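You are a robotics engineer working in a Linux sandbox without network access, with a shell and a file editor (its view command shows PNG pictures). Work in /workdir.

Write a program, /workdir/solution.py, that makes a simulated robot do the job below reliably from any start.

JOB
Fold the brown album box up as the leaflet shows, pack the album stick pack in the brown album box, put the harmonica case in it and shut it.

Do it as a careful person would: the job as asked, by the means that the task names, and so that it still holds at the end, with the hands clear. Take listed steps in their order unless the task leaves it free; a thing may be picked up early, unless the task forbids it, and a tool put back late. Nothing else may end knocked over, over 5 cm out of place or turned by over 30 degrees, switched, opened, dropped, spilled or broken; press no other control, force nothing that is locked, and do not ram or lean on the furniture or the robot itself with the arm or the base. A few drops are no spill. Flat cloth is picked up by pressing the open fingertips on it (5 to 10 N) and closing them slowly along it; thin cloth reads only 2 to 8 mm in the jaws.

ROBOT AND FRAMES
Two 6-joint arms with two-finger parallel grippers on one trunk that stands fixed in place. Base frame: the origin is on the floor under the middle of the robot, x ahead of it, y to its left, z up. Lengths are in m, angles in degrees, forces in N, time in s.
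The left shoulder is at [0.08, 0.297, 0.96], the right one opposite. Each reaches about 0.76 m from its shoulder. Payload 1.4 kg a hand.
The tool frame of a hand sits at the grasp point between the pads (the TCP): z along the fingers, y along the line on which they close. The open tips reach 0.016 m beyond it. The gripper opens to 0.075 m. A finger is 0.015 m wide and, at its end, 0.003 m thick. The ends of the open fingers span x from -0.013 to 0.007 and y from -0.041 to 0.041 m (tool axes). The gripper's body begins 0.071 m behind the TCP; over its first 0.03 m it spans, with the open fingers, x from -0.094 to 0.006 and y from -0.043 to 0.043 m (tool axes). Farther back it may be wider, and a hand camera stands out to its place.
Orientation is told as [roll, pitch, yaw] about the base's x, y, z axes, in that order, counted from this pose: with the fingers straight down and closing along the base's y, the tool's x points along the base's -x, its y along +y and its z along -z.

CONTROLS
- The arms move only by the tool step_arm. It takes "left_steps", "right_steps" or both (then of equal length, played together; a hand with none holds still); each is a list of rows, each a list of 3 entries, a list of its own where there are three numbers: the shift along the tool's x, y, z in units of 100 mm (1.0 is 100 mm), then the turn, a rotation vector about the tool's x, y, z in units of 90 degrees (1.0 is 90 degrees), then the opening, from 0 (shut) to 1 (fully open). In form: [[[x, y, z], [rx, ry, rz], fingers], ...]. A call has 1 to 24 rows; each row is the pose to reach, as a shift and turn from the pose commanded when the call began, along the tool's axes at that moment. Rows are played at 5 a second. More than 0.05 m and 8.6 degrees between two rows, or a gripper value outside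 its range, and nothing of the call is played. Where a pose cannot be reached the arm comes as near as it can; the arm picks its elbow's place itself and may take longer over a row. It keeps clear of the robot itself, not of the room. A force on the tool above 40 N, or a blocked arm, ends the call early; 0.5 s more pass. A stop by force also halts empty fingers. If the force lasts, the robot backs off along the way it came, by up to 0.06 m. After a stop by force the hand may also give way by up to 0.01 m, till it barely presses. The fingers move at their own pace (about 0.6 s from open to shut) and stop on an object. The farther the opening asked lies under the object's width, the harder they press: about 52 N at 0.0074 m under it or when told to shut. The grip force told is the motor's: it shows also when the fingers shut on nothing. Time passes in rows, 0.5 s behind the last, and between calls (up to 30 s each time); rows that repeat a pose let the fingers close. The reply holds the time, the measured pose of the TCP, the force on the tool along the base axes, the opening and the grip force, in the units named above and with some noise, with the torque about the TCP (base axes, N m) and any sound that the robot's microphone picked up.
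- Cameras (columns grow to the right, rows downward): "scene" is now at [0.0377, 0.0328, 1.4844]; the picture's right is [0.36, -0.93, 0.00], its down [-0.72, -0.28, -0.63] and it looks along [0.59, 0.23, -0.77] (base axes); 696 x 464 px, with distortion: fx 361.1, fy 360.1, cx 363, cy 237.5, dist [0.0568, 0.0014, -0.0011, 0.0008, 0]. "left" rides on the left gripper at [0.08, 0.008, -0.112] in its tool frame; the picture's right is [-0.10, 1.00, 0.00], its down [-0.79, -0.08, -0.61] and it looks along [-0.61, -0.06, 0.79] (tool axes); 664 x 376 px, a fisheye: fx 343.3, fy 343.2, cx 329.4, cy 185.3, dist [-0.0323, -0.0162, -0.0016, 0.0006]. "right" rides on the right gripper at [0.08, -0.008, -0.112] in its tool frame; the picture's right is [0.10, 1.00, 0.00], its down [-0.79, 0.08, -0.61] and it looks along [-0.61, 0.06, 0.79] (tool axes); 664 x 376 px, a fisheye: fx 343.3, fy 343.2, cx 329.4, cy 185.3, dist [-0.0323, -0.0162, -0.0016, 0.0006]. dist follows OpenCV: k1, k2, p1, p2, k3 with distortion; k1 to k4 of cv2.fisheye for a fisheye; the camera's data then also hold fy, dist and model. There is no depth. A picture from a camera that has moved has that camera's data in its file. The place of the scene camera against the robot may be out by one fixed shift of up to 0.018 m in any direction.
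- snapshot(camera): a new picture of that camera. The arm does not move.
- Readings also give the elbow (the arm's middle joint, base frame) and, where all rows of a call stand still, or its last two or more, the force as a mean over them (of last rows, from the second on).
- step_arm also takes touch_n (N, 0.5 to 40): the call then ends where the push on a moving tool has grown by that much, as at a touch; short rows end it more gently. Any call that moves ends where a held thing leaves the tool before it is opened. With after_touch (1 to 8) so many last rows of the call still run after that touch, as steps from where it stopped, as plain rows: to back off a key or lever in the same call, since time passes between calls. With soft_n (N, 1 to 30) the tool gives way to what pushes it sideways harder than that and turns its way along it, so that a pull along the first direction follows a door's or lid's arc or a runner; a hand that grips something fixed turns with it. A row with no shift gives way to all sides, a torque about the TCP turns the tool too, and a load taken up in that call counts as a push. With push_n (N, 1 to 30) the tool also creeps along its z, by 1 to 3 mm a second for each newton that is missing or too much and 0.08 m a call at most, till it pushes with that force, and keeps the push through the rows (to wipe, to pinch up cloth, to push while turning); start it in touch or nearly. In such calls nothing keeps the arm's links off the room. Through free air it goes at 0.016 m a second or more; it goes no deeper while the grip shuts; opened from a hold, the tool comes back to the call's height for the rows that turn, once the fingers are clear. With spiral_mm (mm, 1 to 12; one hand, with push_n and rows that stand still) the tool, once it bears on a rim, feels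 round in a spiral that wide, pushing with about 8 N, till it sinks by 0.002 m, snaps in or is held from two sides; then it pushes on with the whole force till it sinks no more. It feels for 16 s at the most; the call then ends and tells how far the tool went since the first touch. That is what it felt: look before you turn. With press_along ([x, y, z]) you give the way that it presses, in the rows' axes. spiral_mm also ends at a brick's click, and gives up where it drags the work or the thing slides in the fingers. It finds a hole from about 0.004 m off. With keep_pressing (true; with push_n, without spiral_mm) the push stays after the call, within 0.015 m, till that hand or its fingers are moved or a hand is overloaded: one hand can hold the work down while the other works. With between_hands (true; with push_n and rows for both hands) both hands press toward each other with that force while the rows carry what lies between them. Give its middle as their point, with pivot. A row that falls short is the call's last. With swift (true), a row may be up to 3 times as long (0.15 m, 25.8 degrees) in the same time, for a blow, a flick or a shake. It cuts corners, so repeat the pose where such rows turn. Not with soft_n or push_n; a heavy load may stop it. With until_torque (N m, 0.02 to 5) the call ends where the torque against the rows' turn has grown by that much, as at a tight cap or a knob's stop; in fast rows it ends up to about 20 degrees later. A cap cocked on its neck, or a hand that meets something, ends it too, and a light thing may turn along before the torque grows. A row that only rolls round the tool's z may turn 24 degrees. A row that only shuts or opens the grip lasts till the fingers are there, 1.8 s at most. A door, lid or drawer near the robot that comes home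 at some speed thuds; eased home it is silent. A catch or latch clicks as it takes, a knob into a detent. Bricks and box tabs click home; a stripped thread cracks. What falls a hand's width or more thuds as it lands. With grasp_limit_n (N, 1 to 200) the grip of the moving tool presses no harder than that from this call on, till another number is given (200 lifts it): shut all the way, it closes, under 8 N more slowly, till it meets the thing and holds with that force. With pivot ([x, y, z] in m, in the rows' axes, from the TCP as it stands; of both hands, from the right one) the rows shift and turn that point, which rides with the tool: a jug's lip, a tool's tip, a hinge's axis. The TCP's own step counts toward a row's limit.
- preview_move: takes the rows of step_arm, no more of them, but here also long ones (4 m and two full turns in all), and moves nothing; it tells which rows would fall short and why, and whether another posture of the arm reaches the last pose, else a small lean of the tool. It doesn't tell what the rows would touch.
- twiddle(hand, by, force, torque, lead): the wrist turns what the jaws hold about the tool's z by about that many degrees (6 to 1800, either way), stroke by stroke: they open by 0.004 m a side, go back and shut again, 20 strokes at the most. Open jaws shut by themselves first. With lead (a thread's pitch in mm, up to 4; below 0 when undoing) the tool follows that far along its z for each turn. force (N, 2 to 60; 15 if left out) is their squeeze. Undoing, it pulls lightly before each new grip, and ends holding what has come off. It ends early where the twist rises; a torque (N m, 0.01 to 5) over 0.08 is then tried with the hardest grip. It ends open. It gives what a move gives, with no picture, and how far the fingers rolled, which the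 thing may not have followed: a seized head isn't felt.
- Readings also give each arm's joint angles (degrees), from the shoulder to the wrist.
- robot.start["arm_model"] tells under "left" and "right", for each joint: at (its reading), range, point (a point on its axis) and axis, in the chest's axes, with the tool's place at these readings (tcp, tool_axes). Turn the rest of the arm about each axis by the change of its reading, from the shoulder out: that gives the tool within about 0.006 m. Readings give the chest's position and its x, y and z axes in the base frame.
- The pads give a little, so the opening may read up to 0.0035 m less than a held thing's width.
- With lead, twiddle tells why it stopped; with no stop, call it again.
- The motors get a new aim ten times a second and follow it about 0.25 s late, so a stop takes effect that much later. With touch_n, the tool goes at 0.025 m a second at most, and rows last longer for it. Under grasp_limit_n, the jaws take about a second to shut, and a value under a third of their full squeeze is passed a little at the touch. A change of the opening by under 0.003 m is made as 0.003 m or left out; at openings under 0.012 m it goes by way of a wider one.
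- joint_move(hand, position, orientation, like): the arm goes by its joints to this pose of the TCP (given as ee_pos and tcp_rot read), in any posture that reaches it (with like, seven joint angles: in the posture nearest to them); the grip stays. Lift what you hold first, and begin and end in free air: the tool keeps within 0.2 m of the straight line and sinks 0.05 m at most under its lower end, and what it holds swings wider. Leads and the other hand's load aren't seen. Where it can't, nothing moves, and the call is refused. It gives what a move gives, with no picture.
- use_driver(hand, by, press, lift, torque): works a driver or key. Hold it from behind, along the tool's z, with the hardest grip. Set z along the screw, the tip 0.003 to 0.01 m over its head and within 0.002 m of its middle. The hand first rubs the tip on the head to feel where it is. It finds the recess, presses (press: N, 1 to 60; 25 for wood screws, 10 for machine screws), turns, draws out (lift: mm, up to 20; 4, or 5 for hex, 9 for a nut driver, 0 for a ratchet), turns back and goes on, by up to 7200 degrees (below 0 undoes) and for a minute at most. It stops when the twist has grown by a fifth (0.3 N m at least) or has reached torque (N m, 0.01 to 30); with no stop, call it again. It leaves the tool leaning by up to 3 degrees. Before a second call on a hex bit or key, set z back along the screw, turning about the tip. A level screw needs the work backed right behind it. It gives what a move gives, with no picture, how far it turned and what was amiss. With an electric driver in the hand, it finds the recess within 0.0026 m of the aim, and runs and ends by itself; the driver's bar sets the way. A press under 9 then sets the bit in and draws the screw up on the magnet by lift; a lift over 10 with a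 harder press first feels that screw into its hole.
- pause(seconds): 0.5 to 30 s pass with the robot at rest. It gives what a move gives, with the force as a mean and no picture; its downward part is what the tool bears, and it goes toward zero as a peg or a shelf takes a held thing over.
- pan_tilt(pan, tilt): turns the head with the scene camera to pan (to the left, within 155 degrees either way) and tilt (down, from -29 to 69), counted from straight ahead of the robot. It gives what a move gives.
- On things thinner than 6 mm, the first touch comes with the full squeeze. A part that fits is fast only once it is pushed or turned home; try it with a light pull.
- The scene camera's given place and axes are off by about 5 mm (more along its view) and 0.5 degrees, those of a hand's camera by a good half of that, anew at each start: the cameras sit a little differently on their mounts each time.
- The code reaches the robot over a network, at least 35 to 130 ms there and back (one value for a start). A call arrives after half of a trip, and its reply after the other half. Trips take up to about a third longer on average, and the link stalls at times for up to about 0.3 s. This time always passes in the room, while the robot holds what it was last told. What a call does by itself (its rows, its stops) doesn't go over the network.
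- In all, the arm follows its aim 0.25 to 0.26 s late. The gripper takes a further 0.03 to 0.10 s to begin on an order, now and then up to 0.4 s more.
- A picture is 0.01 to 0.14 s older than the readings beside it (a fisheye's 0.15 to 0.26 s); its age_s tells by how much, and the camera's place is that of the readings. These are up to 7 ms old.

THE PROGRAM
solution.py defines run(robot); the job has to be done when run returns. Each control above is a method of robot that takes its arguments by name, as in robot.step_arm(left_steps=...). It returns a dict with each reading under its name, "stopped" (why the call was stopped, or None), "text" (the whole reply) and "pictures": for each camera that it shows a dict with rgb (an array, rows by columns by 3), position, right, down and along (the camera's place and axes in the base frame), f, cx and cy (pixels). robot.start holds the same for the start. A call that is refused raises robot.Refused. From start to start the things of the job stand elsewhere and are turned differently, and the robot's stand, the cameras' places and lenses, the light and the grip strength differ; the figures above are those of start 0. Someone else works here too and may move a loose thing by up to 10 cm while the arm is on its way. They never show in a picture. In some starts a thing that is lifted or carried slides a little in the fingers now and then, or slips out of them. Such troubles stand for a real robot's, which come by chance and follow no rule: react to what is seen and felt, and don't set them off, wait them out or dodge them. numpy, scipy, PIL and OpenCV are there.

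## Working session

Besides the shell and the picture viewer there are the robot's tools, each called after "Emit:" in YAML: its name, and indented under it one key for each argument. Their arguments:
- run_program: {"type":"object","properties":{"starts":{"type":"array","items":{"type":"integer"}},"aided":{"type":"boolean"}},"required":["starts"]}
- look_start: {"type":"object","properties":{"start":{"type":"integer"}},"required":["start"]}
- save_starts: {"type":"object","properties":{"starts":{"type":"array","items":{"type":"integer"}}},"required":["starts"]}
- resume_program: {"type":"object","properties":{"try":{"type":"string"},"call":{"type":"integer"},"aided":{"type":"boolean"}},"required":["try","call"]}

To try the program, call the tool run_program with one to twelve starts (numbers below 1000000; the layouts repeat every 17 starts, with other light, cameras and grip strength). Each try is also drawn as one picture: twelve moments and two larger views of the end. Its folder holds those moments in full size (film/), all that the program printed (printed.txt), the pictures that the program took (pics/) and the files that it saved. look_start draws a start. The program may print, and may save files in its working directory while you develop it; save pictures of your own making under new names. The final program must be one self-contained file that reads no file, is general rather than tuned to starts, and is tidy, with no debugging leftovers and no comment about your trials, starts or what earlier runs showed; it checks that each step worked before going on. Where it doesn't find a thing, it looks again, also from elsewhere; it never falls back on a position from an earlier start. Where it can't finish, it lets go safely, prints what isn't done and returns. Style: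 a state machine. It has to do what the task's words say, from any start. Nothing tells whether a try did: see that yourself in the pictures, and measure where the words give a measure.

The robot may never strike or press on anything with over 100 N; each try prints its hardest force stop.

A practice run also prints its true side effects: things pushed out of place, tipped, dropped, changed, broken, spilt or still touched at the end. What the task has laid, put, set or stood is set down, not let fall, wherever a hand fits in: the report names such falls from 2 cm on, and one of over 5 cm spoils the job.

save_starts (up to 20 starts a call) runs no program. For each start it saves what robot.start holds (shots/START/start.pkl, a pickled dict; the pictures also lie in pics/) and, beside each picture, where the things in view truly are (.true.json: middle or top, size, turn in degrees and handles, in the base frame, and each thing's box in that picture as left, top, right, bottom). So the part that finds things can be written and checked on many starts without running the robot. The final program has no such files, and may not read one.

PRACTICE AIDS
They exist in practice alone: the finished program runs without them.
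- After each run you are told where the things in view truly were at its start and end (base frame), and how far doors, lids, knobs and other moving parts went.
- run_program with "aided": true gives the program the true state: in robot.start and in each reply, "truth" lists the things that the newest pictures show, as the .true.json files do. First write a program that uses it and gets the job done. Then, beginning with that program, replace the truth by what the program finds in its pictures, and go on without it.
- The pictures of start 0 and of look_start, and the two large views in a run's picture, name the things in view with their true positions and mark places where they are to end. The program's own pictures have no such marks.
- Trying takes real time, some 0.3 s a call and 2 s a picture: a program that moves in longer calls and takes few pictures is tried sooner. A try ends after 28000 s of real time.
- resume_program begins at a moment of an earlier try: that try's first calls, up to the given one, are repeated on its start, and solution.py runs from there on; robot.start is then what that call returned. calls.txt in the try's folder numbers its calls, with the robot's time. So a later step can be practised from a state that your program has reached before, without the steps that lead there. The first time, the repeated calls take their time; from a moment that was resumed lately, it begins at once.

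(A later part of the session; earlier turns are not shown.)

```bash
cd /workdir; sed -n '/^== lid 0/,$p' runs/099_start77/log.txt | cut -c1-170 | sed -n '22,150p'
```

```text
462 sweep L B(36,54) A(36,54) th-51 w0 g44 back=60
463 sweep L B(25,59) A(25,59) th-49 w0 g44 back=70 lid=4
464 sweep L B(11,62) A(11,62) th-47 w0 g43 back=83
465 sweep L B(1,66) A(1,66) th-45 w0 g43 back=90 beL=90 lid=6
466 sweep L B(-10,117) A(-10,117) th-45 w0 g43 lid=11
467 sweep L B(-33,121) A(-33,121) th-46 w0 g44 lid=26
468 sweep L B(-44,111) A(-44,111) th-48 w0 g44 lid=36
469 sweep L B(-45,95) A(-45,95) th-48 w0 g44 lid=46
470 sweep L B(-45,93) A(-45,93) th-36 w0 g43
471 sweep L B(-30,81) A(33,40) th-34 w75
472 settle L B(-37,73) A(11,25) th-45 w68 lid=57
473 settle L B(-37,70) A(12,24) th-43 w68 lid=61
474 settle L B(-40,71) A(9,25) th-43 w68
475 settle L B(-38,74) A(6,32) th-44 w61 lid=58
476 lid R (-32,-141,89) w0 g43
== tuck 0 call 476 t=976 back=90 beL=90 beR=90 flap=52 front=89 feL=90 feR=90 inner=93 lid=58 sL=89 sR=89 top=86 wL=99 wR=92
477 LOOK r FAIL 0.60 dbox[-7.5 -4.9 -0.3] beL=80/90 lid=60/58 flap=53/52
478 watch_lid R (-42,-160,117) w0 g43
479 LOOK r ok 0.86 dbox[-1.2  1.3  0.5] beL=80/90 lid=59/58 flap=51/52
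480 tuck L (-11,67,58) w58 lid=54
481 tuck L (-11,66,56) w58
482 bend R B(-37,151) A(-4,129) th-34 w40 flap=51 lid=50 box(517,5,31)
483 bend R B(-30,126) A(2,104) th-35 w40 back=85 flap=45 lid=66
484 lead L (-3,65,57) w58 R B(-28,115) A(5,92) th-35 w40 flap=43 lid=70 box(517,8,31)
485 lead L (-3,65,57) w58 R B(-33,121) A(-1,98) th-35 w40 flap=46 lid=68
486 lead L (1,67,57) w58 R B(-37,122) A(-4,99) th-35 w40 box(519,12,32)
487 lead L (3,68,57) w58 R B(-35,114) A(-2,92) th-33 w40 flap=42 lid=70 box(520,14,33)
488 LOOK r ok 0.74 dbox[-11.3  -2.1  -0.8] beL=80/89 back=88/84 lid=66/70 flap=72/42
489 lead L (4,65,57) w58 R B(-31,111) A(2,89) th-33 w40
490 lead L (5,66,56) w58 R B(-30,104) A(3,83) th-33 w40 flap=38 lid=75 box(521,17,34,t2)
491 lead L (5,68,56) w58 R B(-28,87) A(5,66) th-32 w39 back=87 flap=30 lid=85 wR=90 box(521,17,34,t7)
492 lead L (5,69,55) w58 R B(-26,74) A(8,53) th-32 w40 flap=24 lid=90 wL=97 box(520,19,34,t7)
493 lead L (3,72,54) w58 R B(-22,64) A(12,43) th-32 w40 flap=20 lid=88 box(515,23,34)
494 lead L (2,71,54) w58 R B(-21,70) A(13,49) th-33 w40 flap=22 box(513,21,33)
495 press R B(-21,53) A(12,31) th-33 w40 flap=2 lid=91
497 press R B(56,86) A(56,86) th-45 w0 g46 back=84 flap=25 lid=69 box(513,18,32)
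498 GUESS r ok 0.85 back=69/84 lid=84/69 flap=76/25 [514.1  18.1  31.5]
== tuck 1 call 498 t=1014 
499 LOOK r ok 0.74 dbox[-4.4 -3.  -0.7] beL=80/89 lid=69/69 flap=23/25
500 tuck L (-3,69,53) w52 box(516,14,32)
501 tuck L (-3,75,53) w52 lid=66
502 bend R B(-46,172) A(-12,149) th-34 w40 back=81 flap=13 lid=60 box(524,11,35)
503 bend R B(-43,144) A(-10,120) th-36 w40 flap=19
504 lead L (-2,68,67) w52 R B(-48,120) A(-16,96) th-37 w40 back=83 lid=65
505 lead L (0,61,73) w52 R B(-48,114) A(-16,90) th-38 w40
506 lead L (2,57,77) w52 R B(-51,111) A(-20,87) th-38 w40
507 lead L (2,56,77) w52 R B(-50,107) A(-18,82) th-38 w40 lid=68
508 LOOK r ok 0.69 dbox[-7.9 -3.8 -0.7] beL=80/89 back=88/84 lid=64/68 flap=85/20
509 lead L (4,64,78) w52 R B(-52,111) A(-20,86) th-39 w40 g2 back=85 flap=11 lid=74 box(513,12,36)
510 lead L (4,64,78) w52 R B(-57,94) A(-26,68) th-40 w40 flap=4 lid=78 box(506,14,35)
511 lead L (4,64,78) w52 R B(-59,87) A(-28,61) th-40 w40 box(511,16,36)
512 lead L (4,64,78) w52 R B(-59,78) A(-28,52) th-40 w40 flap=-3 lid=81 box(511,19,36)
513 lead L (4,67,76) w52 R B(-57,78) A(-25,54) th-37 w40 box(514,19,37)
514 lead L (3,72,74) w52 R B(-25,107) A(7,83) th-37 w40 flap=1 box(516,10,36)
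515 press R B(-33,72) A(-5,45) th-44 w39 flap=9
516 press R B(-13,94) A(18,69) th-38 w40 back=87 flap=5 box(518,0,36)
517 press R B(-13,50) A(18,24) th-40 w41 g4 flap=-15 inner=90 lid=92 box(516,-2,35)
518 pause flap=-20
519 press R B(-9,53) A(1,42) th-48 w15 g7 back=91 lid=89 box(496,-8,28) STOP row 11 (right hand): F at 40 N (the readings are from after the stop); the commanded pose is 
520 press L (-1,76,70) w52 box(506,-9,30,t4)
521 GUESS r ok 0.72 back=82/90 lid=85/89 flap=88/-20 [466.2 -29.9  26.8]
== tuck 2 call 521 t=1061 
522 snapshot flap=-24 box(500,-6,28)
522 LOOK r FAIL 0.30 dbox[-34.3 -23.8  -1.4] beL=80/90 lid=60/89 flap=60/-24 top=85/90 inner=94/90
523 watch_lid R (-39,-160,122) w2 g59 back=84 lid=68 top=91 box(543,-111,19,t12)
524 LOOK r FAIL 0.00 dbox[-76.8  81.1   7.8] beL=80/90 back=89/84 lid=60/68 flap=60/-24 top=85/91 inner=94/88
525 leave L B(94,106) A(146,54) th-45 w75 flap=-26 lid=72 box(523,-111,19,t10)
526 let_go L (-10,202,82) w75 R (-40,-158,127) w2 g59
527 let_go R (-36,-158,134) w22 flap=-4 lid=66 box(524,-113,19)
528 let_go R (-55,-182,158) w22 back=50 beL=88 lid=55
529 let_go L (-11,203,82) w75
530 let_go L (-8,230,110) w75
531 travel L w75
532 travel R w75
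== check 0 call 532 t=1096 back=50 beL=88 beR=89 flap=-3 front=89 feL=90 feR=90 inner=88 lid=55 sL=89 sR=89 top=91 wL=96 wR=90
534 pan_tilt
536 GUESS s ok 0.81 back=58/50 lid=49/55 flap=-14/-3 [ 496.7 -105.6   18.3]
== lid 1 call 536 t=1109 
PLACE [ 496.7 -105.6   18.3] -> [540.  -20.   17.9] 6 20 cpu 0
537 travel R w75
538 LOOK r ok 0.86 dbox[-12.8  -0.   -1.1] back=58/50 lid=49/55 flap=-12/-3 wR=96/90 beR=93/89 top=85/91 inner=94/88
539 take R (-95,-22,36) w32 back=23 lid=86
540 take R (-96,-22,33) w2 g59 back=38 lid=55 box(525,-110,18)
541 slide_box R (-42,56,33) w2 g58 box(550,-20,18)
542 leave R (-42,56,28) w28
543 leave R (-42,57,81) w28
544 travel R w75
545 LOOK r ok 0.66 dbox[-8.8 -4.9 -1. ] back=58/38 lid=48/54 flap=-12/-3 wR=94/90 beR=93/89 top=85/91 inner=94/88
ROOM [('l', 1, -25), ('r', -1, 25)] '20') [541.2 -25.   16.9]
546 travel R w0 g45
547 LOOK r FAIL 0.28 dbox[-8.8 -5.  -1.1] back=58/38 lid=48/54 flap=-12/-3 wR=94/90 beR=93/89 top=85/91 inner=94/88
548 travel R w0 g46
549 LOOK r FAIL 0.33 dbox[-8.8 -4.9 -1.1] back=58/38 lid=48/54 flap=-12/-3 wR=94/90 beR=93/89 top=85/91 inner=94/88
549 LOOK r ok 0.89 dbox[-7.8 -3.9 -1.1] beL=88/88 wL=98/98 back=37/38 lid=55/54 flap=-9/-3 wR=91/90 beR=93/89 top=85/91 inner=94/88
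550 travel L w0 g43
551 hold_down R B(-1,91) A(-1,91) th-40 w0 g45
552 hold_down R B(-1,65) A(-1,65) th-40 w0 g46
553 hold_down R B(-2,51) A(-2,51) th-40 w0 g45
554 hold_down R B(-8,50) A(-8,50) th-40 w0 g45
555 sweep L B(25,55) A(25,55) th-45 w0 g43 back=56
556 sweep L B(11,56) A(11,56) th-45 w0 g42 back=70 lid=57
557 sweep L B(-1,57) A(-1,57) th-44 w0 g42 back=81 lid=60
558 sweep L B(-11,56) A(-11,56) th-44 w0 g43 back=90 beL=90 lid=66
559 sweep L B(-49,91) A(-49,91) th-33 w0 g42 back=82 lid=62
560 sweep L B(-47,91) A(15,50) th-34 w75
561 settle L B(-45,81) A(4,34) th-43 w68 lid=66
562 settle L B(-45,75) A(4,29) th-43 w68 back=84 lid=69
563 settle L B(-46,73) A(4,27) th-43 w68
564 settle L B(-43,73) A(7,26) th-43 w68
565 lid R (-31,-141,92) w0 g45
== tuck 3 call 565 t=1176 
566 LOOK r ok 0.66 dbox[-10.8  -3.4  -0.8] back=89/85 lid=60/71 flap=29/-3 beR=93/89 top=85/91 inner=94/88
567 tuck L (-2,65,51) w65 lid=72
568 tuck L (-2,65,51) w65
569 bend R B(-46,173) A(-13,150) th-35 w40
570 bend R B(-34,145) A(-1,123) th-35 w40 flap=-1
571 lead L (-2,62,54) w65 R B(-42,120) A(-9,97) th-35 w40 lid=79
572 lead L (-4,57,57) w65 R B(-48,115) A(-16,92) th-37 w40 box(551,-24,18)
573 lead L (-4,56,57) w65 R B(-49,108) A(-17,84) th-37 w40 back=86 lid=81
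574 lead L (-4,56,57) w65 R B(-47,105) A(-15,81) th-37 w40
575 LOOK r FAIL 0.46 dbox[-12.7   1.   -1.7] lid=67/82 flap=95/-0 beR=93/89 top=85/91 inner=94/88
576 watch_lid R (-36,-174,114) w0 g44 back=79 flap=1 lid=59 box(551,-49,17)
577 LOOK r FAIL 0.54 dbox[-11.7  25.9   0.1] back=89/79 lid=67/59 flap=95/1 beR=93/89 top=85/91 inner=94/88
578 lead L (-7,50,62) w65 R B(-51,100) A(-19,75) th-37 w40 back=75 flap=-8 box(554,-54,18)
579 lead L (-7,50,62) w65 R B(-52,92) A(-20,68) th-37 w40 flap=-6
580 lead L (-7,50,63) w65 R B(-54,88) A(-22,64) th-37 w40
581 lead L (-7,50,63) w65 R B(-54,81) A(-22,56) th-37 w40
582 lead L (-4,52,62) w65 R B(-50,72) A(-17,49) th-35 w40
583 lead L (-3,55,60) w65 R B(-15,81) A(18,58) th-35 w40 beR=89
```

```bash
cd /workdir/dev; sed -n '/^class Fit/,$p' src/30_est.py | head -10; sed -n '/^def /,$p' src/30_est.py | head -5; cat src/30_est.py | sed -n '150,309p'; sed -n 1,66p src/35_find.py
```

```text
def finger_outline(sign):
    """Points and directions along the contour of a fully open fingertip, in the tool frame."""
    corners = np.array([(-23.8, 37.8, -6), (-6, 37.8, 16), (5.4, 37.8, 16), (5.4, 40.7, 16), (5.4, 44.7, -6)])
    corners = corners * (1, sign, 1) / 1000
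    shares = (np.linspace(0, 0.85, 9), np.linspace(0.2, 0.8, 7), np.linspace(0.4, 0.6, 3), np.linspace(0.12, 1, 12))

    def slot(self, crease):
        return self.part["creases"][CREASES.index(crease)]

    def bent(self, x, angles):
        x = x.copy()
        x[[self.slot(crease) for crease in angles]] = list(angles.values())
        return x

    def reset(self, index, value, spread):
        index = np.atleast_1d(index)
        self.x[index] = value
        self.cov[index, :] = self.cov[:, index] = 0
        self.cov[index, index] = np.square(spread)

    def loosen(self, index, spread):
        self.cov[index, index] += np.square(spread)

    # -- the arms

    def link_error(self, hand, q, lag, load, x=None):
        zeros = (self.x if x is None else x)[self.part[hand][:6]]
        return zeros + self.FLEX * (gravity_torque(hand, q) + load) - self.PLAY * lag

    def root_error(self, hand, x=None):
        e = (self.x if x is None else x)[self.part[hand][6:12]]
        return e[:3] / 1000, rot(e[3:])

    def true_link(self, hand, q, x=None):
        """Where the tool truly is at these angles of the links."""
        p, R = forward(hand, q)[:2]
        shift, turn = self.root_error(hand, x)
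        return ROOT[hand] + shift + turn @ (p - ROOT[hand]), turn @ R

    def true_tool(self, hand, q, lag, load, x=None):
        """Where the tool truly is at these readings."""
        return self.true_link(hand, q + self.link_error(hand, q, lag, load, x), x)

    def link_angles(self, hand, p, R):
        """Angles of the links that put the tool truly at this pose, and the arm's slack."""
        shift, turn = self.root_error(hand)
        return inverse(hand, ROOT[hand] + (p - ROOT[hand] - shift) @ turn, turn.T @ R)

    # -- the cameras

    def camera(self, view, x=None):
        """The camera of a view and, for a hand's camera, the tool's pose."""
        x = self.x if x is None else x
        e, jitter, picture = x[self.part[view.name]], x[self.part["jitter"]], view.picture
        if view.name == "scene":
            axes = np.array([picture["right"], picture["down"], picture["along"]], float)
            place = np.array(picture["position"]) + (e[:3] + jitter[:3]) / 1000
            return Camera(picture, place, rot(e[3:6] + jitter[3:] / 5) @ axes, (e[6], 0, 0)), None
        p, R = self.true_tool(view.name, *view.arms[view.name][:3], x)
        p, R = p + jitter[:3] / 1000, rot(jitter[3:]) @ R
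        place, axes = self.mount[view.name]
        place = p + R @ (place + e[12:15] @ axes / 1000)
        return Camera(picture, place, rot(e[15:18]).T @ axes @ R.T, e[18:21]), (p, R)

    def admit(self, view):
        """Starts work on a new picture and marks the pixels that the robot covers."""
        self.reset(self.part["jitter"], 0, self.JITTER)
        camera, _ = self.camera(view)
        mask = np.zeros(view.brown.shape, np.uint8)
        for hand, (q, lag, load, width) in view.arms.items():
            p, R = self.true_tool(hand, q, lag, load)
            for hull in hand_hulls(width):
                paint_hull(mask, camera, hull @ R.T + p)
            joints = forward(hand, q)[2]
            limbs = [(joints[0] - EZ * 0.06, joints[1]), (joints[1], joints[2]), (joints[2], joints[3])]
            if hand != view.name:
                limbs += [(joints[3], joints[4]), (joints[4], p + R @ (-0.044, 0, -0.11))]
                paint_hull(mask, camera, np.vstack([CUBE * 0.025 + (0.08, 0, -0.12), (-0.04, 0, -0.14)]) @ R.T + p)
            for a, b in limbs[:2 if hand == view.name else None]:
                paint_hull(mask, camera, np.vstack([a + CUBE * 0.036, b + CUBE * 0.036]))
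        low, high = PLATFORM
        for y in np.linspace(low[1], high[1], 9)[:-1]:
            corners = [(x, y + dy, z) for x in (0.0, high[0]) for dy in (0, high[1] / 4) for z in (low[2], high[2])]
            paint_hull(mask, camera, np.array(corners))
        if camera.fisheye:
            rows, columns = np.indices(mask.shape)
            mask[np.hypot(columns - camera.middle[0], rows - camera.middle[1]) > 335] = 1
        view.blind = cv2.dilate(mask, np.ones((7, 7), np.uint8)).astype(np.float32)

    def solve(self, residual, used, start, scale):
        """Robust iterated update from the present belief; gives the new state and its covariance."""
        x = start.copy()
        for _ in range(3):
            r = residual(x)
            J = np.empty((len(r), len(used)))
            for k, i in enumerate(used):
                y = x.copy()
                y[i] += 0.01
                J[:, k] = (residual(y) - r) / 0.01
            weight = 1 / (1 + (r / scale) ** 2) / max(scale, 0.8) ** 2
            info = J.T @ (J * weight[:, None])
            gain = self.cov[:, used] @ np.linalg.inv(np.eye(len(used)) + info @ self.cov[np.ix_(used, used)])
            x = self.x + gain @ (info @ (x - self.x)[used] - J.T @ (weight * r))
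        cov = self.cov - gain @ info @ self.cov[used]
        return x, (cov + cov.T) / 2

    def fit_fingers(self, view):
        """Learns how a hand's camera is mounted from the open fingertips in its picture."""
        camera, (p, R) = self.camera(view)
        red = view.rgb[..., 0] / 200
        level = np.log(red + 0.05)
        shifts = np.stack(np.meshgrid(*[np.arange(-18, 19.0)] * 2), -1).reshape(-1, 1, 2)
        found = []
        for sign in (1, -1):
            points, along = finger_outline(sign)
            pixels = camera.project(points @ R.T + p)
            normals = unit((camera.project((points + along * 0.01) @ R.T + p) - pixels)[:, ::-1] * (1, -1))
            normals *= np.sign(((pixels - pixels.mean(0)) * normals).sum())
            rise = sample(level, pixels + shifts + normals * 2) - sample(level, pixels + shifts - normals * 2)
            score = np.minimum(rise, 0.6).mean(1)
            if score.max() < 0.45:
                return False
            pixels = pixels + shifts[score.argmax()]
            shift, ok = step_along(red, np.zeros_like(red), pixels, -normals, 3, 0.06)
            found.append((points[ok], (pixels - normals * shift[:, None])[ok], normals[ok]))
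        points, targets, normals = (np.vstack(a) for a in zip(*found))

        def residual(x):
            seen, (p, R) = self.camera(view, x)
            return ((seen.project(points @ R.T + p) - targets) * normals).sum(1)

        x = self.x
        for scale in (10, 2, 1):
            x, cov = self.solve(residual, self.part[view.name][12:], x, scale)
        if np.median(abs(residual(x))) > 0.5:
            return False
        self.x, self.cov = x, cov
        return True

    def unknowns(self, view):
        loose = [i for i in self.part["creases"] if self.cov[i, i] > 0.01]
        return np.concatenate([self.part[view.name], self.part["box"], self.part["jitter"], loose]).astype(int)

    def fit_card(self, view, x, reaches):
        """Fits the card's edges to a picture from this state on; gives a state, its covariance and the share that fits."""
        used, cov, share = self.unknowns(view), self.cov, 0.0

        def residual(x):
            return ((self.camera(view, x)[0].project(CARD.points(self.frames(x), which)) - targets) * normals).sum(1)

        for reach in reaches:
            frames, camera = self.frames(x), self.camera(view, x)[0]
            found, expected = [], 0
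            for edges, seek, image, plain in ((CARD.contours, step_along, view.brown, 1),
                                              (CARD.rims, ridge_along, view.flutes, 0.3)):
                which, pixels, normals = edges(frames, camera)
                shift, ok = seek(image, view.blind, pixels, normals, reach, 0.05)
                found.append((which[ok], (pixels + normals * shift[:, None])[ok], normals[ok]))
                expected += ok.sum() + plain * (~ok & (sample(view.blind, pixels) == 0)).sum()
            which, targets, normals = (np.concatenate(a) for a in zip(*found))
            if len(which) < 20:
                return self.x, self.cov, 0.0
            x, cov = self.solve(residual, used, x, 0.25 * reach)
            share = (abs(residual(x)) < 1.2).sum() / expected
        return x, cov, share


# ---------------------------------------------------------------- finding things on the table

class Chart:
    """A square map of the table's plane; columns run along x and rows along y."""

    def __init__(self, middle, half, cell):
        self.middle, self.cell, self.count = np.array(middle[:2], float), cell, int(half / cell)
        self.shape = (2 * self.count + 1,) * 2

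    def warp(self, camera, image, falloff=0):
        """The picture laid on the table; far parts count for less by this power of their distance."""
        k = np.arange(-self.count, self.count + 1) * self.cell
        ground = np.dstack([*np.meshgrid(self.middle[0] + k, self.middle[1] + k), np.full(self.shape, TABLE)])
        rays = unit(ground - camera.place)
        pixels = np.where((rays @ camera.axes[2] > 0.1)[..., None], camera.project(ground), -9)
        laid = cv2.remap(image.astype(np.float32), pixels.astype(np.float32), None, cv2.INTER_LINEAR)
        return laid * (abs(rays[..., 2]) ** falloff).astype(np.float32) if falloff else laid

    def fill(self, polygons, ring=0):
        """Ones within the polygons, and minus ones in a ring of this width round them."""
        mask = np.zeros(self.shape, np.float32)
        for polygon in polygons:
            corners = (np.array(polygon)[:, :2] - self.middle) / self.cell + self.count
            cv2.fillConvexPoly(mask, cv2.convexHull(np.round(corners * 8).astype(np.int32)), 1, shift=3)
        size = 2 * int(ring / self.cell) + 1
        return 2 * mask - cv2.dilate(mask, cv2.getStructuringElement(cv2.MORPH_ELLIPSE, (size, size)))

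    def overlay(self, level, stencil, turns):
        """The footing of the stencil's middle at which it agrees best with the map, and how well."""
        best, middle = (-np.inf,), (len(stencil) - 1) / 2
        for turn in turns:
            turned = cv2.warpAffine(stencil, cv2.getRotationMatrix2D((middle, middle), -turn, 1), stencil.shape)
            _, score, _, corner = cv2.minMaxLoc(cv2.matchTemplate(level.astype(np.float32), turned, cv2.TM_CCORR))
            best = max(best, (score, corner, turn))
        place = self.middle + (np.array(best[1]) + middle - self.count) * self.cell
        return Footing(place, best[2]), best[0] / abs(stencil).sum()

    def search(self, level, stencil, span):
        rough = self.overlay(level, stencil, range(-span, span + 1, 4))[0]
        return self.overlay(level, stencil, rough.turn + np.arange(-3, 3.1))


def shadow(camera, points):
    """Where the rays from the camera through these points meet the table."""
    rays = points - camera.place
    return camera.place + rays * ((TABLE - camera.place[2]) / np.minimum(rays[..., 2:], -0.01))


def rectangle(length, width):
    return np.array([(1, 1, 0), (-1, 1, 0), (-1, -1, 0), (1, -1, 0)]) * (length / 2, width / 2, 0)


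class Footing:
    """Where a thing stands on the table and how it is turned."""

    def __init__(self, place, turn):
        self.place, self.turn, self.R = np.array([*place[:2], TABLE]), turn, rot(EZ * turn)

    def world(self, points):
        return self.place + np.asarray(points) @ self.R.T

    def local(self, points):
        return (points - self.place) @ self.R
```

```bash
cd /workdir; sed -n '/^== wings 0/,$p' runs/099_start77/log.txt | grep -n "" | sed -n '1p'; sed -n '/^== lid 0/,$p' runs/099_start77/log.txt | cut -c1-170 | sed -n '1,21p'; sed -n '468,482p' runs/099_start77/calls.txt | cut -c1-420; ls runs/099_start77/pics | grep png | sed -n '515,550p' | tr '\n' ' '; cat dev/src/40_arm.py
```

```text
1:== wings 0 call 313 t=659 back=7 beL=84 beR=90 front=89 feL=90 feR=90 inner=92 sL=89 sR=89 top=87
== lid 0 call 442 t=913 back=2 beL=83 beR=90 flap=53 front=89 feL=90 feR=90 inner=92 sL=89 sR=89 top=87 wL=99 wR=92
ROOM [('l', 1, 5), ('r', -1, 25)] '19') [503.1   1.3  29.5]
443 travel L w75
444 travel R w0 g44
445 LOOK r ok 0.88 dbox[-6.1 -5.3 -0.7] beL=79/83
446 travel L w75
447 LOOK l ok 0.85 dbox[-8.1 -4.5 -0.4] beL=80/83
448 travel L w0 g43
449 hold_down R B(-0,90) A(-0,90) th-40 w0 g44
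450 hold_down R B(-1,63) A(-1,63) th-40 w0 g43
451 hold_down R B(-1,50) A(-1,50) th-40 w0 g44
452 hold_down R B(-7,49) A(-7,49) th-40 w0 g43
453 pry L B(236,11) A(236,11) th-50 w0 g44
454 pry L B(225,7) A(225,7) th-50 w0 g44
455 pry L B(225,-1) A(225,-1) th-50 w0 g44
456 pry L B(197,1) A(197,1) th-50 w0 g43 back=4 flap=57
457 pry L B(140,132) A(140,132) th-50 w0 g44 back=35 flap=53 lid=12
458 pry L B(218,65) A(218,65) th-50 w0 g44 lid=0
459 lift L B(190,7) A(190,7) th-50 w0 g44 back=10
460 lift L B(70,171) A(70,171) th-50 w0 g43 back=60 lid=11
461 lift L B(37,87) A(37,87) th-51 w0 g44 back=66 beL=88 lid=7
468 965.6 s step_arm
469 966.5 s step_arm
470 967.5 s step_arm
471 969.0 s step_arm
472 970.0 s step_arm
473 970.9 s step_arm
474 971.6 s step_arm
475 972.4 s step_arm
476 975.6 s step_arm
477 975.7 s snapshot
478 979.9 s step_arm
479 980.0 s snapshot
480 981.9 s step_arm
481 982.7 s step_arm
482 985.0 s step_arm


# ---------------------------------------------------------------- moving the arms

class Pose:
    """A point of the tool at a place, with the tool's axes, its opening and the push that it is to give."""

    def __init__(self, at, R, width, point=TIP, push=(0, 0, 0), twist=(0, 0, 0), aim=None):
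        self.at, self.R, self.width, self.point = np.asarray(at, float), R, width, np.asarray(point, float)
        self.push, self.twist = np.asarray(push, float), np.asarray(twist, float)
        self.aim = width if aim is None else aim        # the opening that is asked for

    @property
    def tcp(self):
        return self.at - self.R @ self.point

    def but(self, **changes):
        fields = dict(vars(self), aim=None) if "width" in changes else vars(self)
        return Pose(**{**fields, **changes})

    def towards(self, other, k):
        mixed = {name: value + (getattr(other, name) - value) * k for name, value in vars(self).items()}
        return Pose(**{**mixed, "R": self.R @ rot(rotvec(self.R.T @ other.R) * k)})


def row_count(a, b):
    """The number of rows that the step from one command to another takes."""
    return int(max(np.linalg.norm(b[0] - a[0]) / 0.047, np.linalg.norm(rotvec(a[1].T @ b[1])) / 8.3)) + 1


def joint_rows(hand, a, b):
    """The number of rows for an even move between two sets of joint angles."""
    poses = [forward(hand, q) for q in np.linspace(a, b, 7)]
    return int(6 * max(max(np.linalg.norm(v[0] - u[0]) / 0.043, np.linalg.norm(rotvec(u[1].T @ v[1])) / 7.8)
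                       for u, v in zip(poses, poses[1:]))) + 1


def between(a, b, count):
    turn = rotvec(a[1].T @ b[1])
    return [(a[0] + (b[0] - a[0]) * k, a[1] @ rot(turn * k), b[2]) for k in np.arange(1, count + 1) / count]


class Arm:
    """Turns true poses into commands that allow for the soft joints and their friction."""

    def __init__(self, hand, rig):
        self.hand, self.rig = hand, rig
        self.stiction = np.array([0.15, 0.3, 0.35, 0.45, 0.45, 0.3])
        self.command = self.read()
        self.opening = min(FULL_OPEN, self.width)
        self.drift, self.load = np.zeros(6), np.zeros(6)      # which way each joint last moved, and its load
        self.goal, self.lead = None, np.zeros(3)              # the last pose asked for, and how far beyond it aims
        self.doubt = 0.0                                      # how unsure the command is, since a call was cut short

    def read(self):
        return np.array(self.rig.reply[self.hand + "_ee_pos"]), from_rpy(self.rig.reply[self.hand + "_tcp_rot"])

    @property
    def q(self):
        return inverse(self.hand, *self.read())[0]

    @property
    def width(self):
        return self.rig.reply[self.hand + "_gripper_width"]

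    def friction(self, q, load=0):
        return self.stiction + 0.07 * abs(gravity_torque(self.hand, q) + load) / STIFFNESS

    def strain(self):
        return inverse(self.hand, *self.command)[0] - self.q

    def state(self):
        q = self.q
        lag = np.clip((self.strain() + self.load / STIFFNESS) / self.friction(q, self.load), -1, 1)
        return q, lag, self.load, self.width

    def tool(self):
        return self.rig.belief.true_tool(self.hand, *self.state()[:3])

    def here(self, point=TIP):
        p, R = self.tool()
        return Pose(p + R @ point, R, self.width, point, aim=self.opening)

    def felt(self, point=TIP):
        """The push that the tool gives at this point, from how far the joints trail their commands."""
        q = self.q
        p, R, points, axes = forward(self.hand, q)
        friction = self.friction(q, self.load)
        lever = np.cross(axes, p + R @ point - points) / (STIFFNESS * friction)[:, None]
        return np.linalg.lstsq(lever, self.strain() / friction - self.drift, rcond=None)[0]

    def motor_angles(self, pose):
        """The readings at which the tool truly has this pose, and the load on the joints there."""
        belief = self.rig.belief
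        q = belief.link_angles(self.hand, pose.tcp, pose.R)[0]
        p, R, points, axes = forward(self.hand, q)
        load = -(np.cross(axes, p + R @ pose.point - points) @ pose.push + axes @ pose.twist)
        load *= 15 / max(np.linalg.norm(load / STIFFNESS @ axes), 15)       # a hand turned farther counts as blocked
        return q - belief.link_error(self.hand, q, 0, load), load

    def row(self, q, opening):
        return (*forward(self.hand, np.clip(q, JOINT_LOW, JOINT_HIGH))[:2], opening)

    def plan(self, way, speed, spin):
        """Commands, five a second, along straight lines from the last goal through the poses of `way`."""
        last = self.goal or self.here(way[0].point)
        before, rows = self.motor_angles(last)[0], []
        for goal in way:
            goal = goal.but(at=goal.at + self.lead)
            count = max(np.linalg.norm(goal.at - last.at) / speed, np.linalg.norm(rotvec(last.R.T @ goal.R)) / spin,
                        np.linalg.norm(goal.push - last.push) / 14, 0.01)
            count = int(np.ceil(count * 5))
            for k in range(1, count + 1):
                pose = last.towards(goal, k / count)
                q, self.load = self.motor_angles(pose)
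                self.drift = np.clip(self.drift + (q - before) / 0.1, -1, 1)
                give = self.drift * (self.friction(q, self.load) + Belief.PLAY) - self.load / STIFFNESS
                row = self.row(q + give, pose.aim)
                rows += between(rows[-1], row, row_count(rows[-1], row)) if rows else [row]
                before = q
            last = goal
        self.goal = last
        return rows

    def glide(self, *way, **options):
        return self.rig.move({self: way}, **options)

    def catch_up(self, goal, limit):
        """Aims the farther from now on, the more the hand trails this pose."""
        short = goal.at - self.here(goal.point).at
        self.lead = np.clip(self.lead + 0.7 * unit(short) * max(np.linalg.norm(short) - 0.001, 0), -limit, limit)

    def swing(self, path, width):
        """Moves the links through these angles, in free air, and learns how much the joints stick and trail."""
        rows, before = [], path[0]
        for goal in path[1:]:
            for q in np.linspace(before, goal, joint_rows(self.hand, before, goal) + 1)[1:]:
                self.drift = np.clip(self.drift + (q - before) / 0.1, -1, 1)
                motors = q - self.rig.belief.link_error(self.hand, q, 0, 0)
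                row = self.row(motors + self.drift * (self.friction(q) + Belief.PLAY), width)
                rows += between(rows[-1], row, row_count(rows[-1], row)) if rows else [row]
                before = q
        self.goal, self.lead, self.load = None, np.zeros(3), np.zeros(6)
        if not self.rig.play({self: rows + rows[-1:]}):
            return False
        excess, moved = self.strain() - self.drift * self.friction(self.q), abs(path[-1] - path[-2]) > 3
        if abs(excess).max() > 3 and np.linalg.norm(self.rig.reply[self.hand + "_contact_force"]) < 6:
            self.doubt = 1.0        # the robot has given up some of a push by itself
        self.stiction += 0.15 * (1 - self.doubt) * moved * np.clip(excess * self.drift, -0.3, 0.3)
        self.stiction = np.maximum(self.stiction, 0.05)
        self.command = forward(self.hand, inverse(self.hand, *self.command)[0] - self.doubt * excess)[:2]
        self.doubt /= 1 + self.doubt
        return True


class Rig:
    """The robot with its latest readings."""

    def __init__(self, robot):
        self.robot, self.reply, self.clicks = robot, robot.start, 0
        self.belief = Belief(robot.start)
        self.arms = {hand: Arm(hand, self) for hand in ROOT}

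    def call(self, control, **arguments):
        self.reply = {**self.reply, **getattr(self.robot, control)(**arguments)}
        self.clicks += "".join(re.findall("heard:.*", self.reply["text"])).count("click")
        return self.reply

    def send(self, plans, **options):
        """Sends as many planned commands as one call takes."""
        steps = {}
        for arm, rows in plans.items():
            p0, R0 = arm.command
            steps[arm.hand + "_steps"] = [[((p - p0) @ R0 * 10).tolist(), (rotvec(R0.T @ R) / 90).tolist(),
                                           float(np.clip(aim / FULL_OPEN, 0, 1))] for p, R, aim in rows[:24]]
        return self.call("step_arm", **steps, **options)

    def play(self, plans, **options):
        """Sends planned commands; tells whether all of them were played."""
        length, movers, whole = max(len(rows) for rows in plans.values()), list(plans), True
        plans = {arm: (rows + rows[-1:] * length)[:length] for arm, rows in plans.items()}
        for _ in range(length // 24 + 12):
            lead = max(row_count(arm.command, rows[0]) for arm, rows in plans.items())
            plans = {arm: between(arm.command, rows[0], lead) + rows[1:] for arm, rows in plans.items()}
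            reply, length = self.send(plans, **options), max(len(rows) for rows in plans.values())
            stop = reply["stopped"] or ""
            cut_short = stop or "out of reach" in reply["text"]
            for arm in self.arms.values() if stop else ():      # a stop leaves the resting arm slack too
                plans.setdefault(arm, [(*arm.command, arm.opening)] * length)
            for arm, rows in plans.items():
                arm.command, arm.opening = (arm.read() if cut_short else rows[:24][-1][:2]), rows[:24][-1][2]
            if cut_short and "held thing" not in stop:
                for arm in movers if whole else plans:
                    arm.goal, arm.load, arm.doubt = None, np.zeros(6), 1.0
                plans, whole = {arm: rows[:2] for arm, rows in plans.items() if whole and arm not in movers}, False
            else:
                done = int(re.search(r"row (\d+)", stop).group(1)) - 1 if stop else 24
                plans = {arm: rows[done:] for arm, rows in plans.items() if rows[done:]}
            if not plans:
                return whole
        return False

    def move(self, ways, speed=0.08, spin=35, dwell=0, **options):
        """Moves one or both hands through their poses."""
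        plans = {arm: arm.plan(way, speed, spin) for arm, way in ways.items()}
        return self.play({arm: rows + rows[-1:] * dwell for arm, rows in plans.items()}, **options)

    def follow(self, goals, limit=0.025, **options):
        """Moves each hand to its pose, and lets it catch up from then on."""
        went = self.move({arm: [goal] for arm, goal in goals.items()}, **{"speed": 0.05, **options})
        for arm, goal in goals.items():
            arm.catch_up(goal, limit)
        return went

    def view(self, name):
        """Takes a picture, once the arms have come to rest."""
        for _ in range(4):
            before = [arm.q for arm in self.arms.values()]
            picture = self.call("snapshot", camera=name)["pictures"][name]
            if abs(np.subtract(before, [arm.q for arm in self.arms.values()])).max() < 0.3:
                break
            self.call("pause", seconds=0.5)
        view = View(name, picture, {hand: arm.state() for hand, arm in self.arms.items()})
        self.belief.admit(view)
        return view
```

```bash
cd /workdir; for d in runs/09[359]_*; do echo "$(basename $d | sed s/start//) $(sed -n '/^== tuck 0/,/^== check 0/p' $d/log.txt | grep "LOOK\|GUESS" | head -6 | awk '{printf "%s%s ", ($4=="ok"?"":"!"), $5}')"; done; grep -n "def locate" -B40 -A40 dev/src/30_est.py dev/src/35_find.py | sed 's/^dev.src.[0-9a-z_.]*[-:][0-9]*[-:]//' | head -120
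```

```text
093_45 0.83 0.82 0.93 0.81 
093_46 0.72 0.72 0.97 0.95 
093_47 0.79 0.98 0.96 
093_48 0.75 0.96 0.94 
093_49 0.62 0.80 0.97 0.92 
093_50 0.76 0.74 0.88 1.00 
093_51 0.80 0.81 0.96 0.92 
093_52 0.77 0.76 0.91 
093_53 0.78 0.80 0.98 0.96 
093_54 0.84 0.91 0.92 
093_55 0.84 1.00 0.98 
093_56 0.79 0.99 0.94 
095_111 0.87 0.96 0.91 
095_57 0.92 0.90 0.97 0.87 0.86 0.98 
095_58 0.76 0.76 0.81 0.97 
095_60 0.77 0.86 0.91 
095_67 0.81 0.78 0.80 0.99 
095_74 0.81 0.82 0.97 0.98 
095_75 0.86 0.95 0.99 
095_76 0.85 0.94 0.93 
095_77 0.83 0.95 0.90 
095_78 0.84 0.75 0.95 0.97 
095_84 0.79 0.78 0.86 0.98 
095_94 0.70 0.85 0.97 0.93 
099_60 0.61 !0.60 !0.56 
099_69 0.79 0.76 0.92 
099_70 0.85 1.00 0.96 
099_71 0.88 0.87 0.89 0.92 
099_72 0.89 0.88 0.99 0.96 
099_73 0.86 0.99 0.95 
099_77 !0.60 0.86 0.74 0.85 0.74 0.69 
099_79 0.74 0.76 0.96 0.79 
099_80 0.80 0.80 0.98 0.96 
099_81 0.84 0.98 0.81 
099_82 0.80 0.81 0.89 0.91 
099_83 0.80 0.96 0.93 
    outside, inside = (cv2.distanceTransform(m, cv2.DIST_L2, 3) for m in (1 - mask, mask))
    extra = (view.card > 0.5) & (outside > 2) & (outside < (35 if camera.fisheye else 12))
    lacking = (view.card < -0.5) & (inside > 3) & (view.brown > -0.06) & (view.rgb.sum(2) > 150)
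    return (extra | lacking).sum() / ((mask > view.blind).sum() + 1)


def fit_from(belief, view, x, unsure):
    """Fits the card from this state on; the merit is the share of edges that fit, less tolls for spill and going far."""
    trial, box = belief.copy(), belief.part["box"]
    for crease in unsure:
        trial.reset(belief.slot(crease), x[belief.slot(crease)], 6)
    trial.loosen(box, np.maximum(abs(x - belief.x)[box] - (8, 8, 3), 0))
    x, cov, share = trial.fit_card(view, x, (10, 6, 3, 3) if view.name != "scene" else (5, 3, 3))
    far = np.clip(np.linalg.norm((x - belief.x)[box] * (1, 1, 3)) / 1000 - 0.01, 0, 0.06)
    return Fit(share - far - spill(belief, view, x), x, cov)


def second_thoughts(belief, view, fit, unsure, crease):
    """Scans a crease anew from a fit; gives the best fit, with a handicap for those that the scan does not favour."""
    slot, states = belief.slot(crease), scan_crease(belief, view, fit.x, crease, *unsure[crease])
    fits = [fit] + [fit_from(belief, view, x, unsure) for x in states if abs(x[slot] - fit.x[slot]) > 5]
    return max(fits, key=lambda fit: fit.merit - 0.06 * (abs(fit.x[slot] - states[0][slot]) > 5))


def best_fit(belief, view, unsure, span, turn):
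    """The best of the fits that begin where the card should be, and where its shadow lies best."""
    unfolded, best = belief.bent(belief.x, {crease: low for crease, (low, _) in unsure.items()}), Fit(0, None, None)
    for x, slid in [(belief.x, True), (belief.x, False)] + [(unfolded, True)] * bool(unsure):
        x = overlay_card(belief, view, x, span, turn) if slid else x
        for crease, limits in unsure.items():
            x = scan_crease(belief, view, x, crease, *limits)[0]
        fit = fit_from(belief, view, overlay_card(belief, view, x, 0.01, 0) if slid and unsure else x, unsure)
        for crease in unsure:
            fit = second_thoughts(belief, view, fit, unsure, crease)
        best = max(best, fit, key=merit)
        if best.merit > 0.85:
            break
    return best


def locate(belief, view, unsure=None, span=0.03, turn=4):
    """Brings the belief into line with a picture; `unsure` gives the range of each crease that may be anywhere in it."""
    return belief.adopt(best_fit(belief, view, unsure or {}, span, turn))


def best_guess(belief, view, guesses, span, turn):
    """Locates the card from each of several guesses at its creases, and keeps what fits best."""
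    fits = []
    for guess in guesses:
        trial = belief.copy()
        trial.x = belief.bent(belief.x, {crease: likely for crease, (_, likely, _) in guess.items()})
        fits.append(best_fit(trial, view, {crease: (low, high) for crease, (low, _, high) in guess.items()}, span, turn))
        if fits[-1].merit > 0.9:
            break
    return belief.adopt(max(fits, key=merit))


def find_table_and_leaflet(view, camera, frames):
    """The table is the patch of the colour that surrounds the card; the leaflet's foot is a straight gap in it."""
    chart, frame = Chart(WORKSPACE, 1.1, 0.005), Chart((0, 0), 0.68, 0.005)
    seen = chart.warp(camera, 1 - view.blind) > 0.99
    brown, light = (chart.warp(camera, image) for image in (view.brown, np.log(view.rgb.sum(2) + 1)))
    card = chart.fill(CARD.slabs(frames), 0.01) != 0
    around = (chart.fill(CARD.slabs(frames), 0.05) != 0) & ~card & seen
    alike = np.minimum((0.016 - abs(brown - np.percentile(brown[around], 35))) / 0.006,
                       (0.45 - abs(light - np.median(light[around]))) / 0.1)
    alike = np.where(card, 1, np.clip(alike, -1, 1) * seen)
    top = frame.fill([rectangle(*TABLE_SIZE)], 0.05)
    table, _ = chart.search(np.maximum(alike, -0.3), top, 90)
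    foot = frame.fill([rectangle(0.12, 0.42) + (0.06, 0, 0)], 0.03)
    foot[:, frame.count + 6:] = np.maximum(foot[:, frame.count + 6:], 0) / 3
    leaflet, score = chart.search(-alike * chart.fill([table.world(rectangle(*TABLE_SIZE - 0.04))]), foot, 100)
    hidden = chart.fill([shadow(camera, leaflet.world(LEAFLET))])
    table, _ = chart.overlay(alike * (1 - hidden) + hidden * 0.3, top, leaflet.turn + np.arange(-2, 3.0))
    return (table, leaflet) if score > 0.6 else (None, None)


class Item:
    """A thing to be packed: a block that is told by its colour."""

    DIRECTIONS = np.array([(cos(a), sin(a)) for a in range(0, 360, 12)])
```

```bash
cd /workdir/dev; ./mk.sh; ./final.sh; grep -n "def adopt" -A12 src/30_est.py src/35_find.py; cat vv.py; ls ../runs/099_start60/v045*.pkl ../runs/099_start77/v04[78]*.pkl
```

```text
compiled
src/30_est.py:131:    def adopt(self, fit):
src/30_est.py-132-        """Takes a fit over if it is good enough; tells whether it was."""
src/30_est.py-133-        good = fit.merit > 0.6
src/30_est.py-134-        if good:
src/30_est.py-135-            self.x, self.cov = fit.x, fit.cov
src/30_est.py-136-        return good
src/30_est.py-137-
src/30_est.py-138-    # -- the card
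src/30_est.py-139-
src/30_est.py-140-    @property
src/30_est.py-141-    def box(self):
src/30_est.py-142-        return self.x[self.part["box"]]
src/30_est.py-143-
# vv.py scale RUN_start:vNNNN ... : re-runs locate offline and draws the result
import sys,pickle,glob,numpy as np,cv2
from lib import *
import lib
lib.OPT['save']=False
def load_view(spec):
    run,name=spec.split(':'); run=run if '_' in run else run+'_'; d=pickle.load(open(sorted(glob.glob(f'/workdir/runs/{run.replace("_","_start")}{"*" if run.endswith("_") else ""}/{name}.pkl'))[0],'rb'))
    v=View(d['name'],{**d['pic'],'rgb':cv2.imdecode(d['pic']['rgb'],1)},d['arms'])
    b=Belief.__new__(Belief); S=pickle.load(open(sorted(glob.glob('/workdir/shots/*/start.pkl'))[0],'rb')); b.__init__(S); b.x,b.cov,b.mount=d['x'].copy(),d['cov'].copy(),d['mount']; b.admit(v)
    return b,v,d
if __name__=='__main__':
    ims=[]; sc=float(sys.argv[1])
    for spec in sys.argv[2:]:
        b,v,d=load_view(spec); lib.D['T']=d['T']; lib.D['fresh']=d['fresh']
        lib.best_guess(b,v,d['guesses'],d['span'],d['turn']) if 'guesses' in d else lib.locate(b,v,d['unsure'],d['span'],d['turn'])
        ims.append(overlay(b,v,sc,lib.D['fit'].x))
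    W=max(i.shape[1] for i in ims); H=max(i.shape[0] for i in ims); ims=[np.pad(i,((0,H-i.shape[0]),(0,W-i.shape[1]),(0,0))) for i in ims]; n=2 if W<800 and len(ims)>1 else 1; ims+=[ims[0]*0]*(-len(ims)%n)
    cv2.imwrite('/tmp/m.png',np.vstack([np.hstack(ims[i:i+n]) for i in range(0,len(ims),n)]))
../runs/099_start60/v0456.pkl
../runs/099_start60/v0459.pkl
../runs/099_start77/v0477.pkl
../runs/099_start77/v0479.pkl
../runs/099_start77/v0488.pkl
```

```bash
cd /workdir/dev; python3 vv.py 1 099_60:v0456 099_60:v0459 099_77:v0477 099_77:v0479 099_77:v0488 095_60:$(basename $(ls ../runs/095_start60/v0*.pkl | tail -1) .pkl)
```

```text
0 LOOK r ok 0.61 dbox[-4.2 -3.4 -0.5] lid=64/64 beL=84/90 flap=49/53
0 LOOK r FAIL 0.60 dbox[-4.  -3.5 -0.7] lid=60/65 beL=84/90 flap=49/53
0 LOOK r FAIL 0.60 dbox[-7.5 -4.9 -0.3] beL=80/90 lid=60/58 flap=53/52
0 LOOK r ok 0.86 dbox[-1.2  1.3  0.5] beL=80/90 lid=59/58 flap=51/52
0 LOOK r ok 0.74 dbox[-11.3  -2.1  -0.8] beL=80/89 back=88/84 lid=66/70 flap=72/42
0 LOOK r ok 0.86 dbox[-2.5 -1.5 -0.6] lid=75/74 flap=92/93
```

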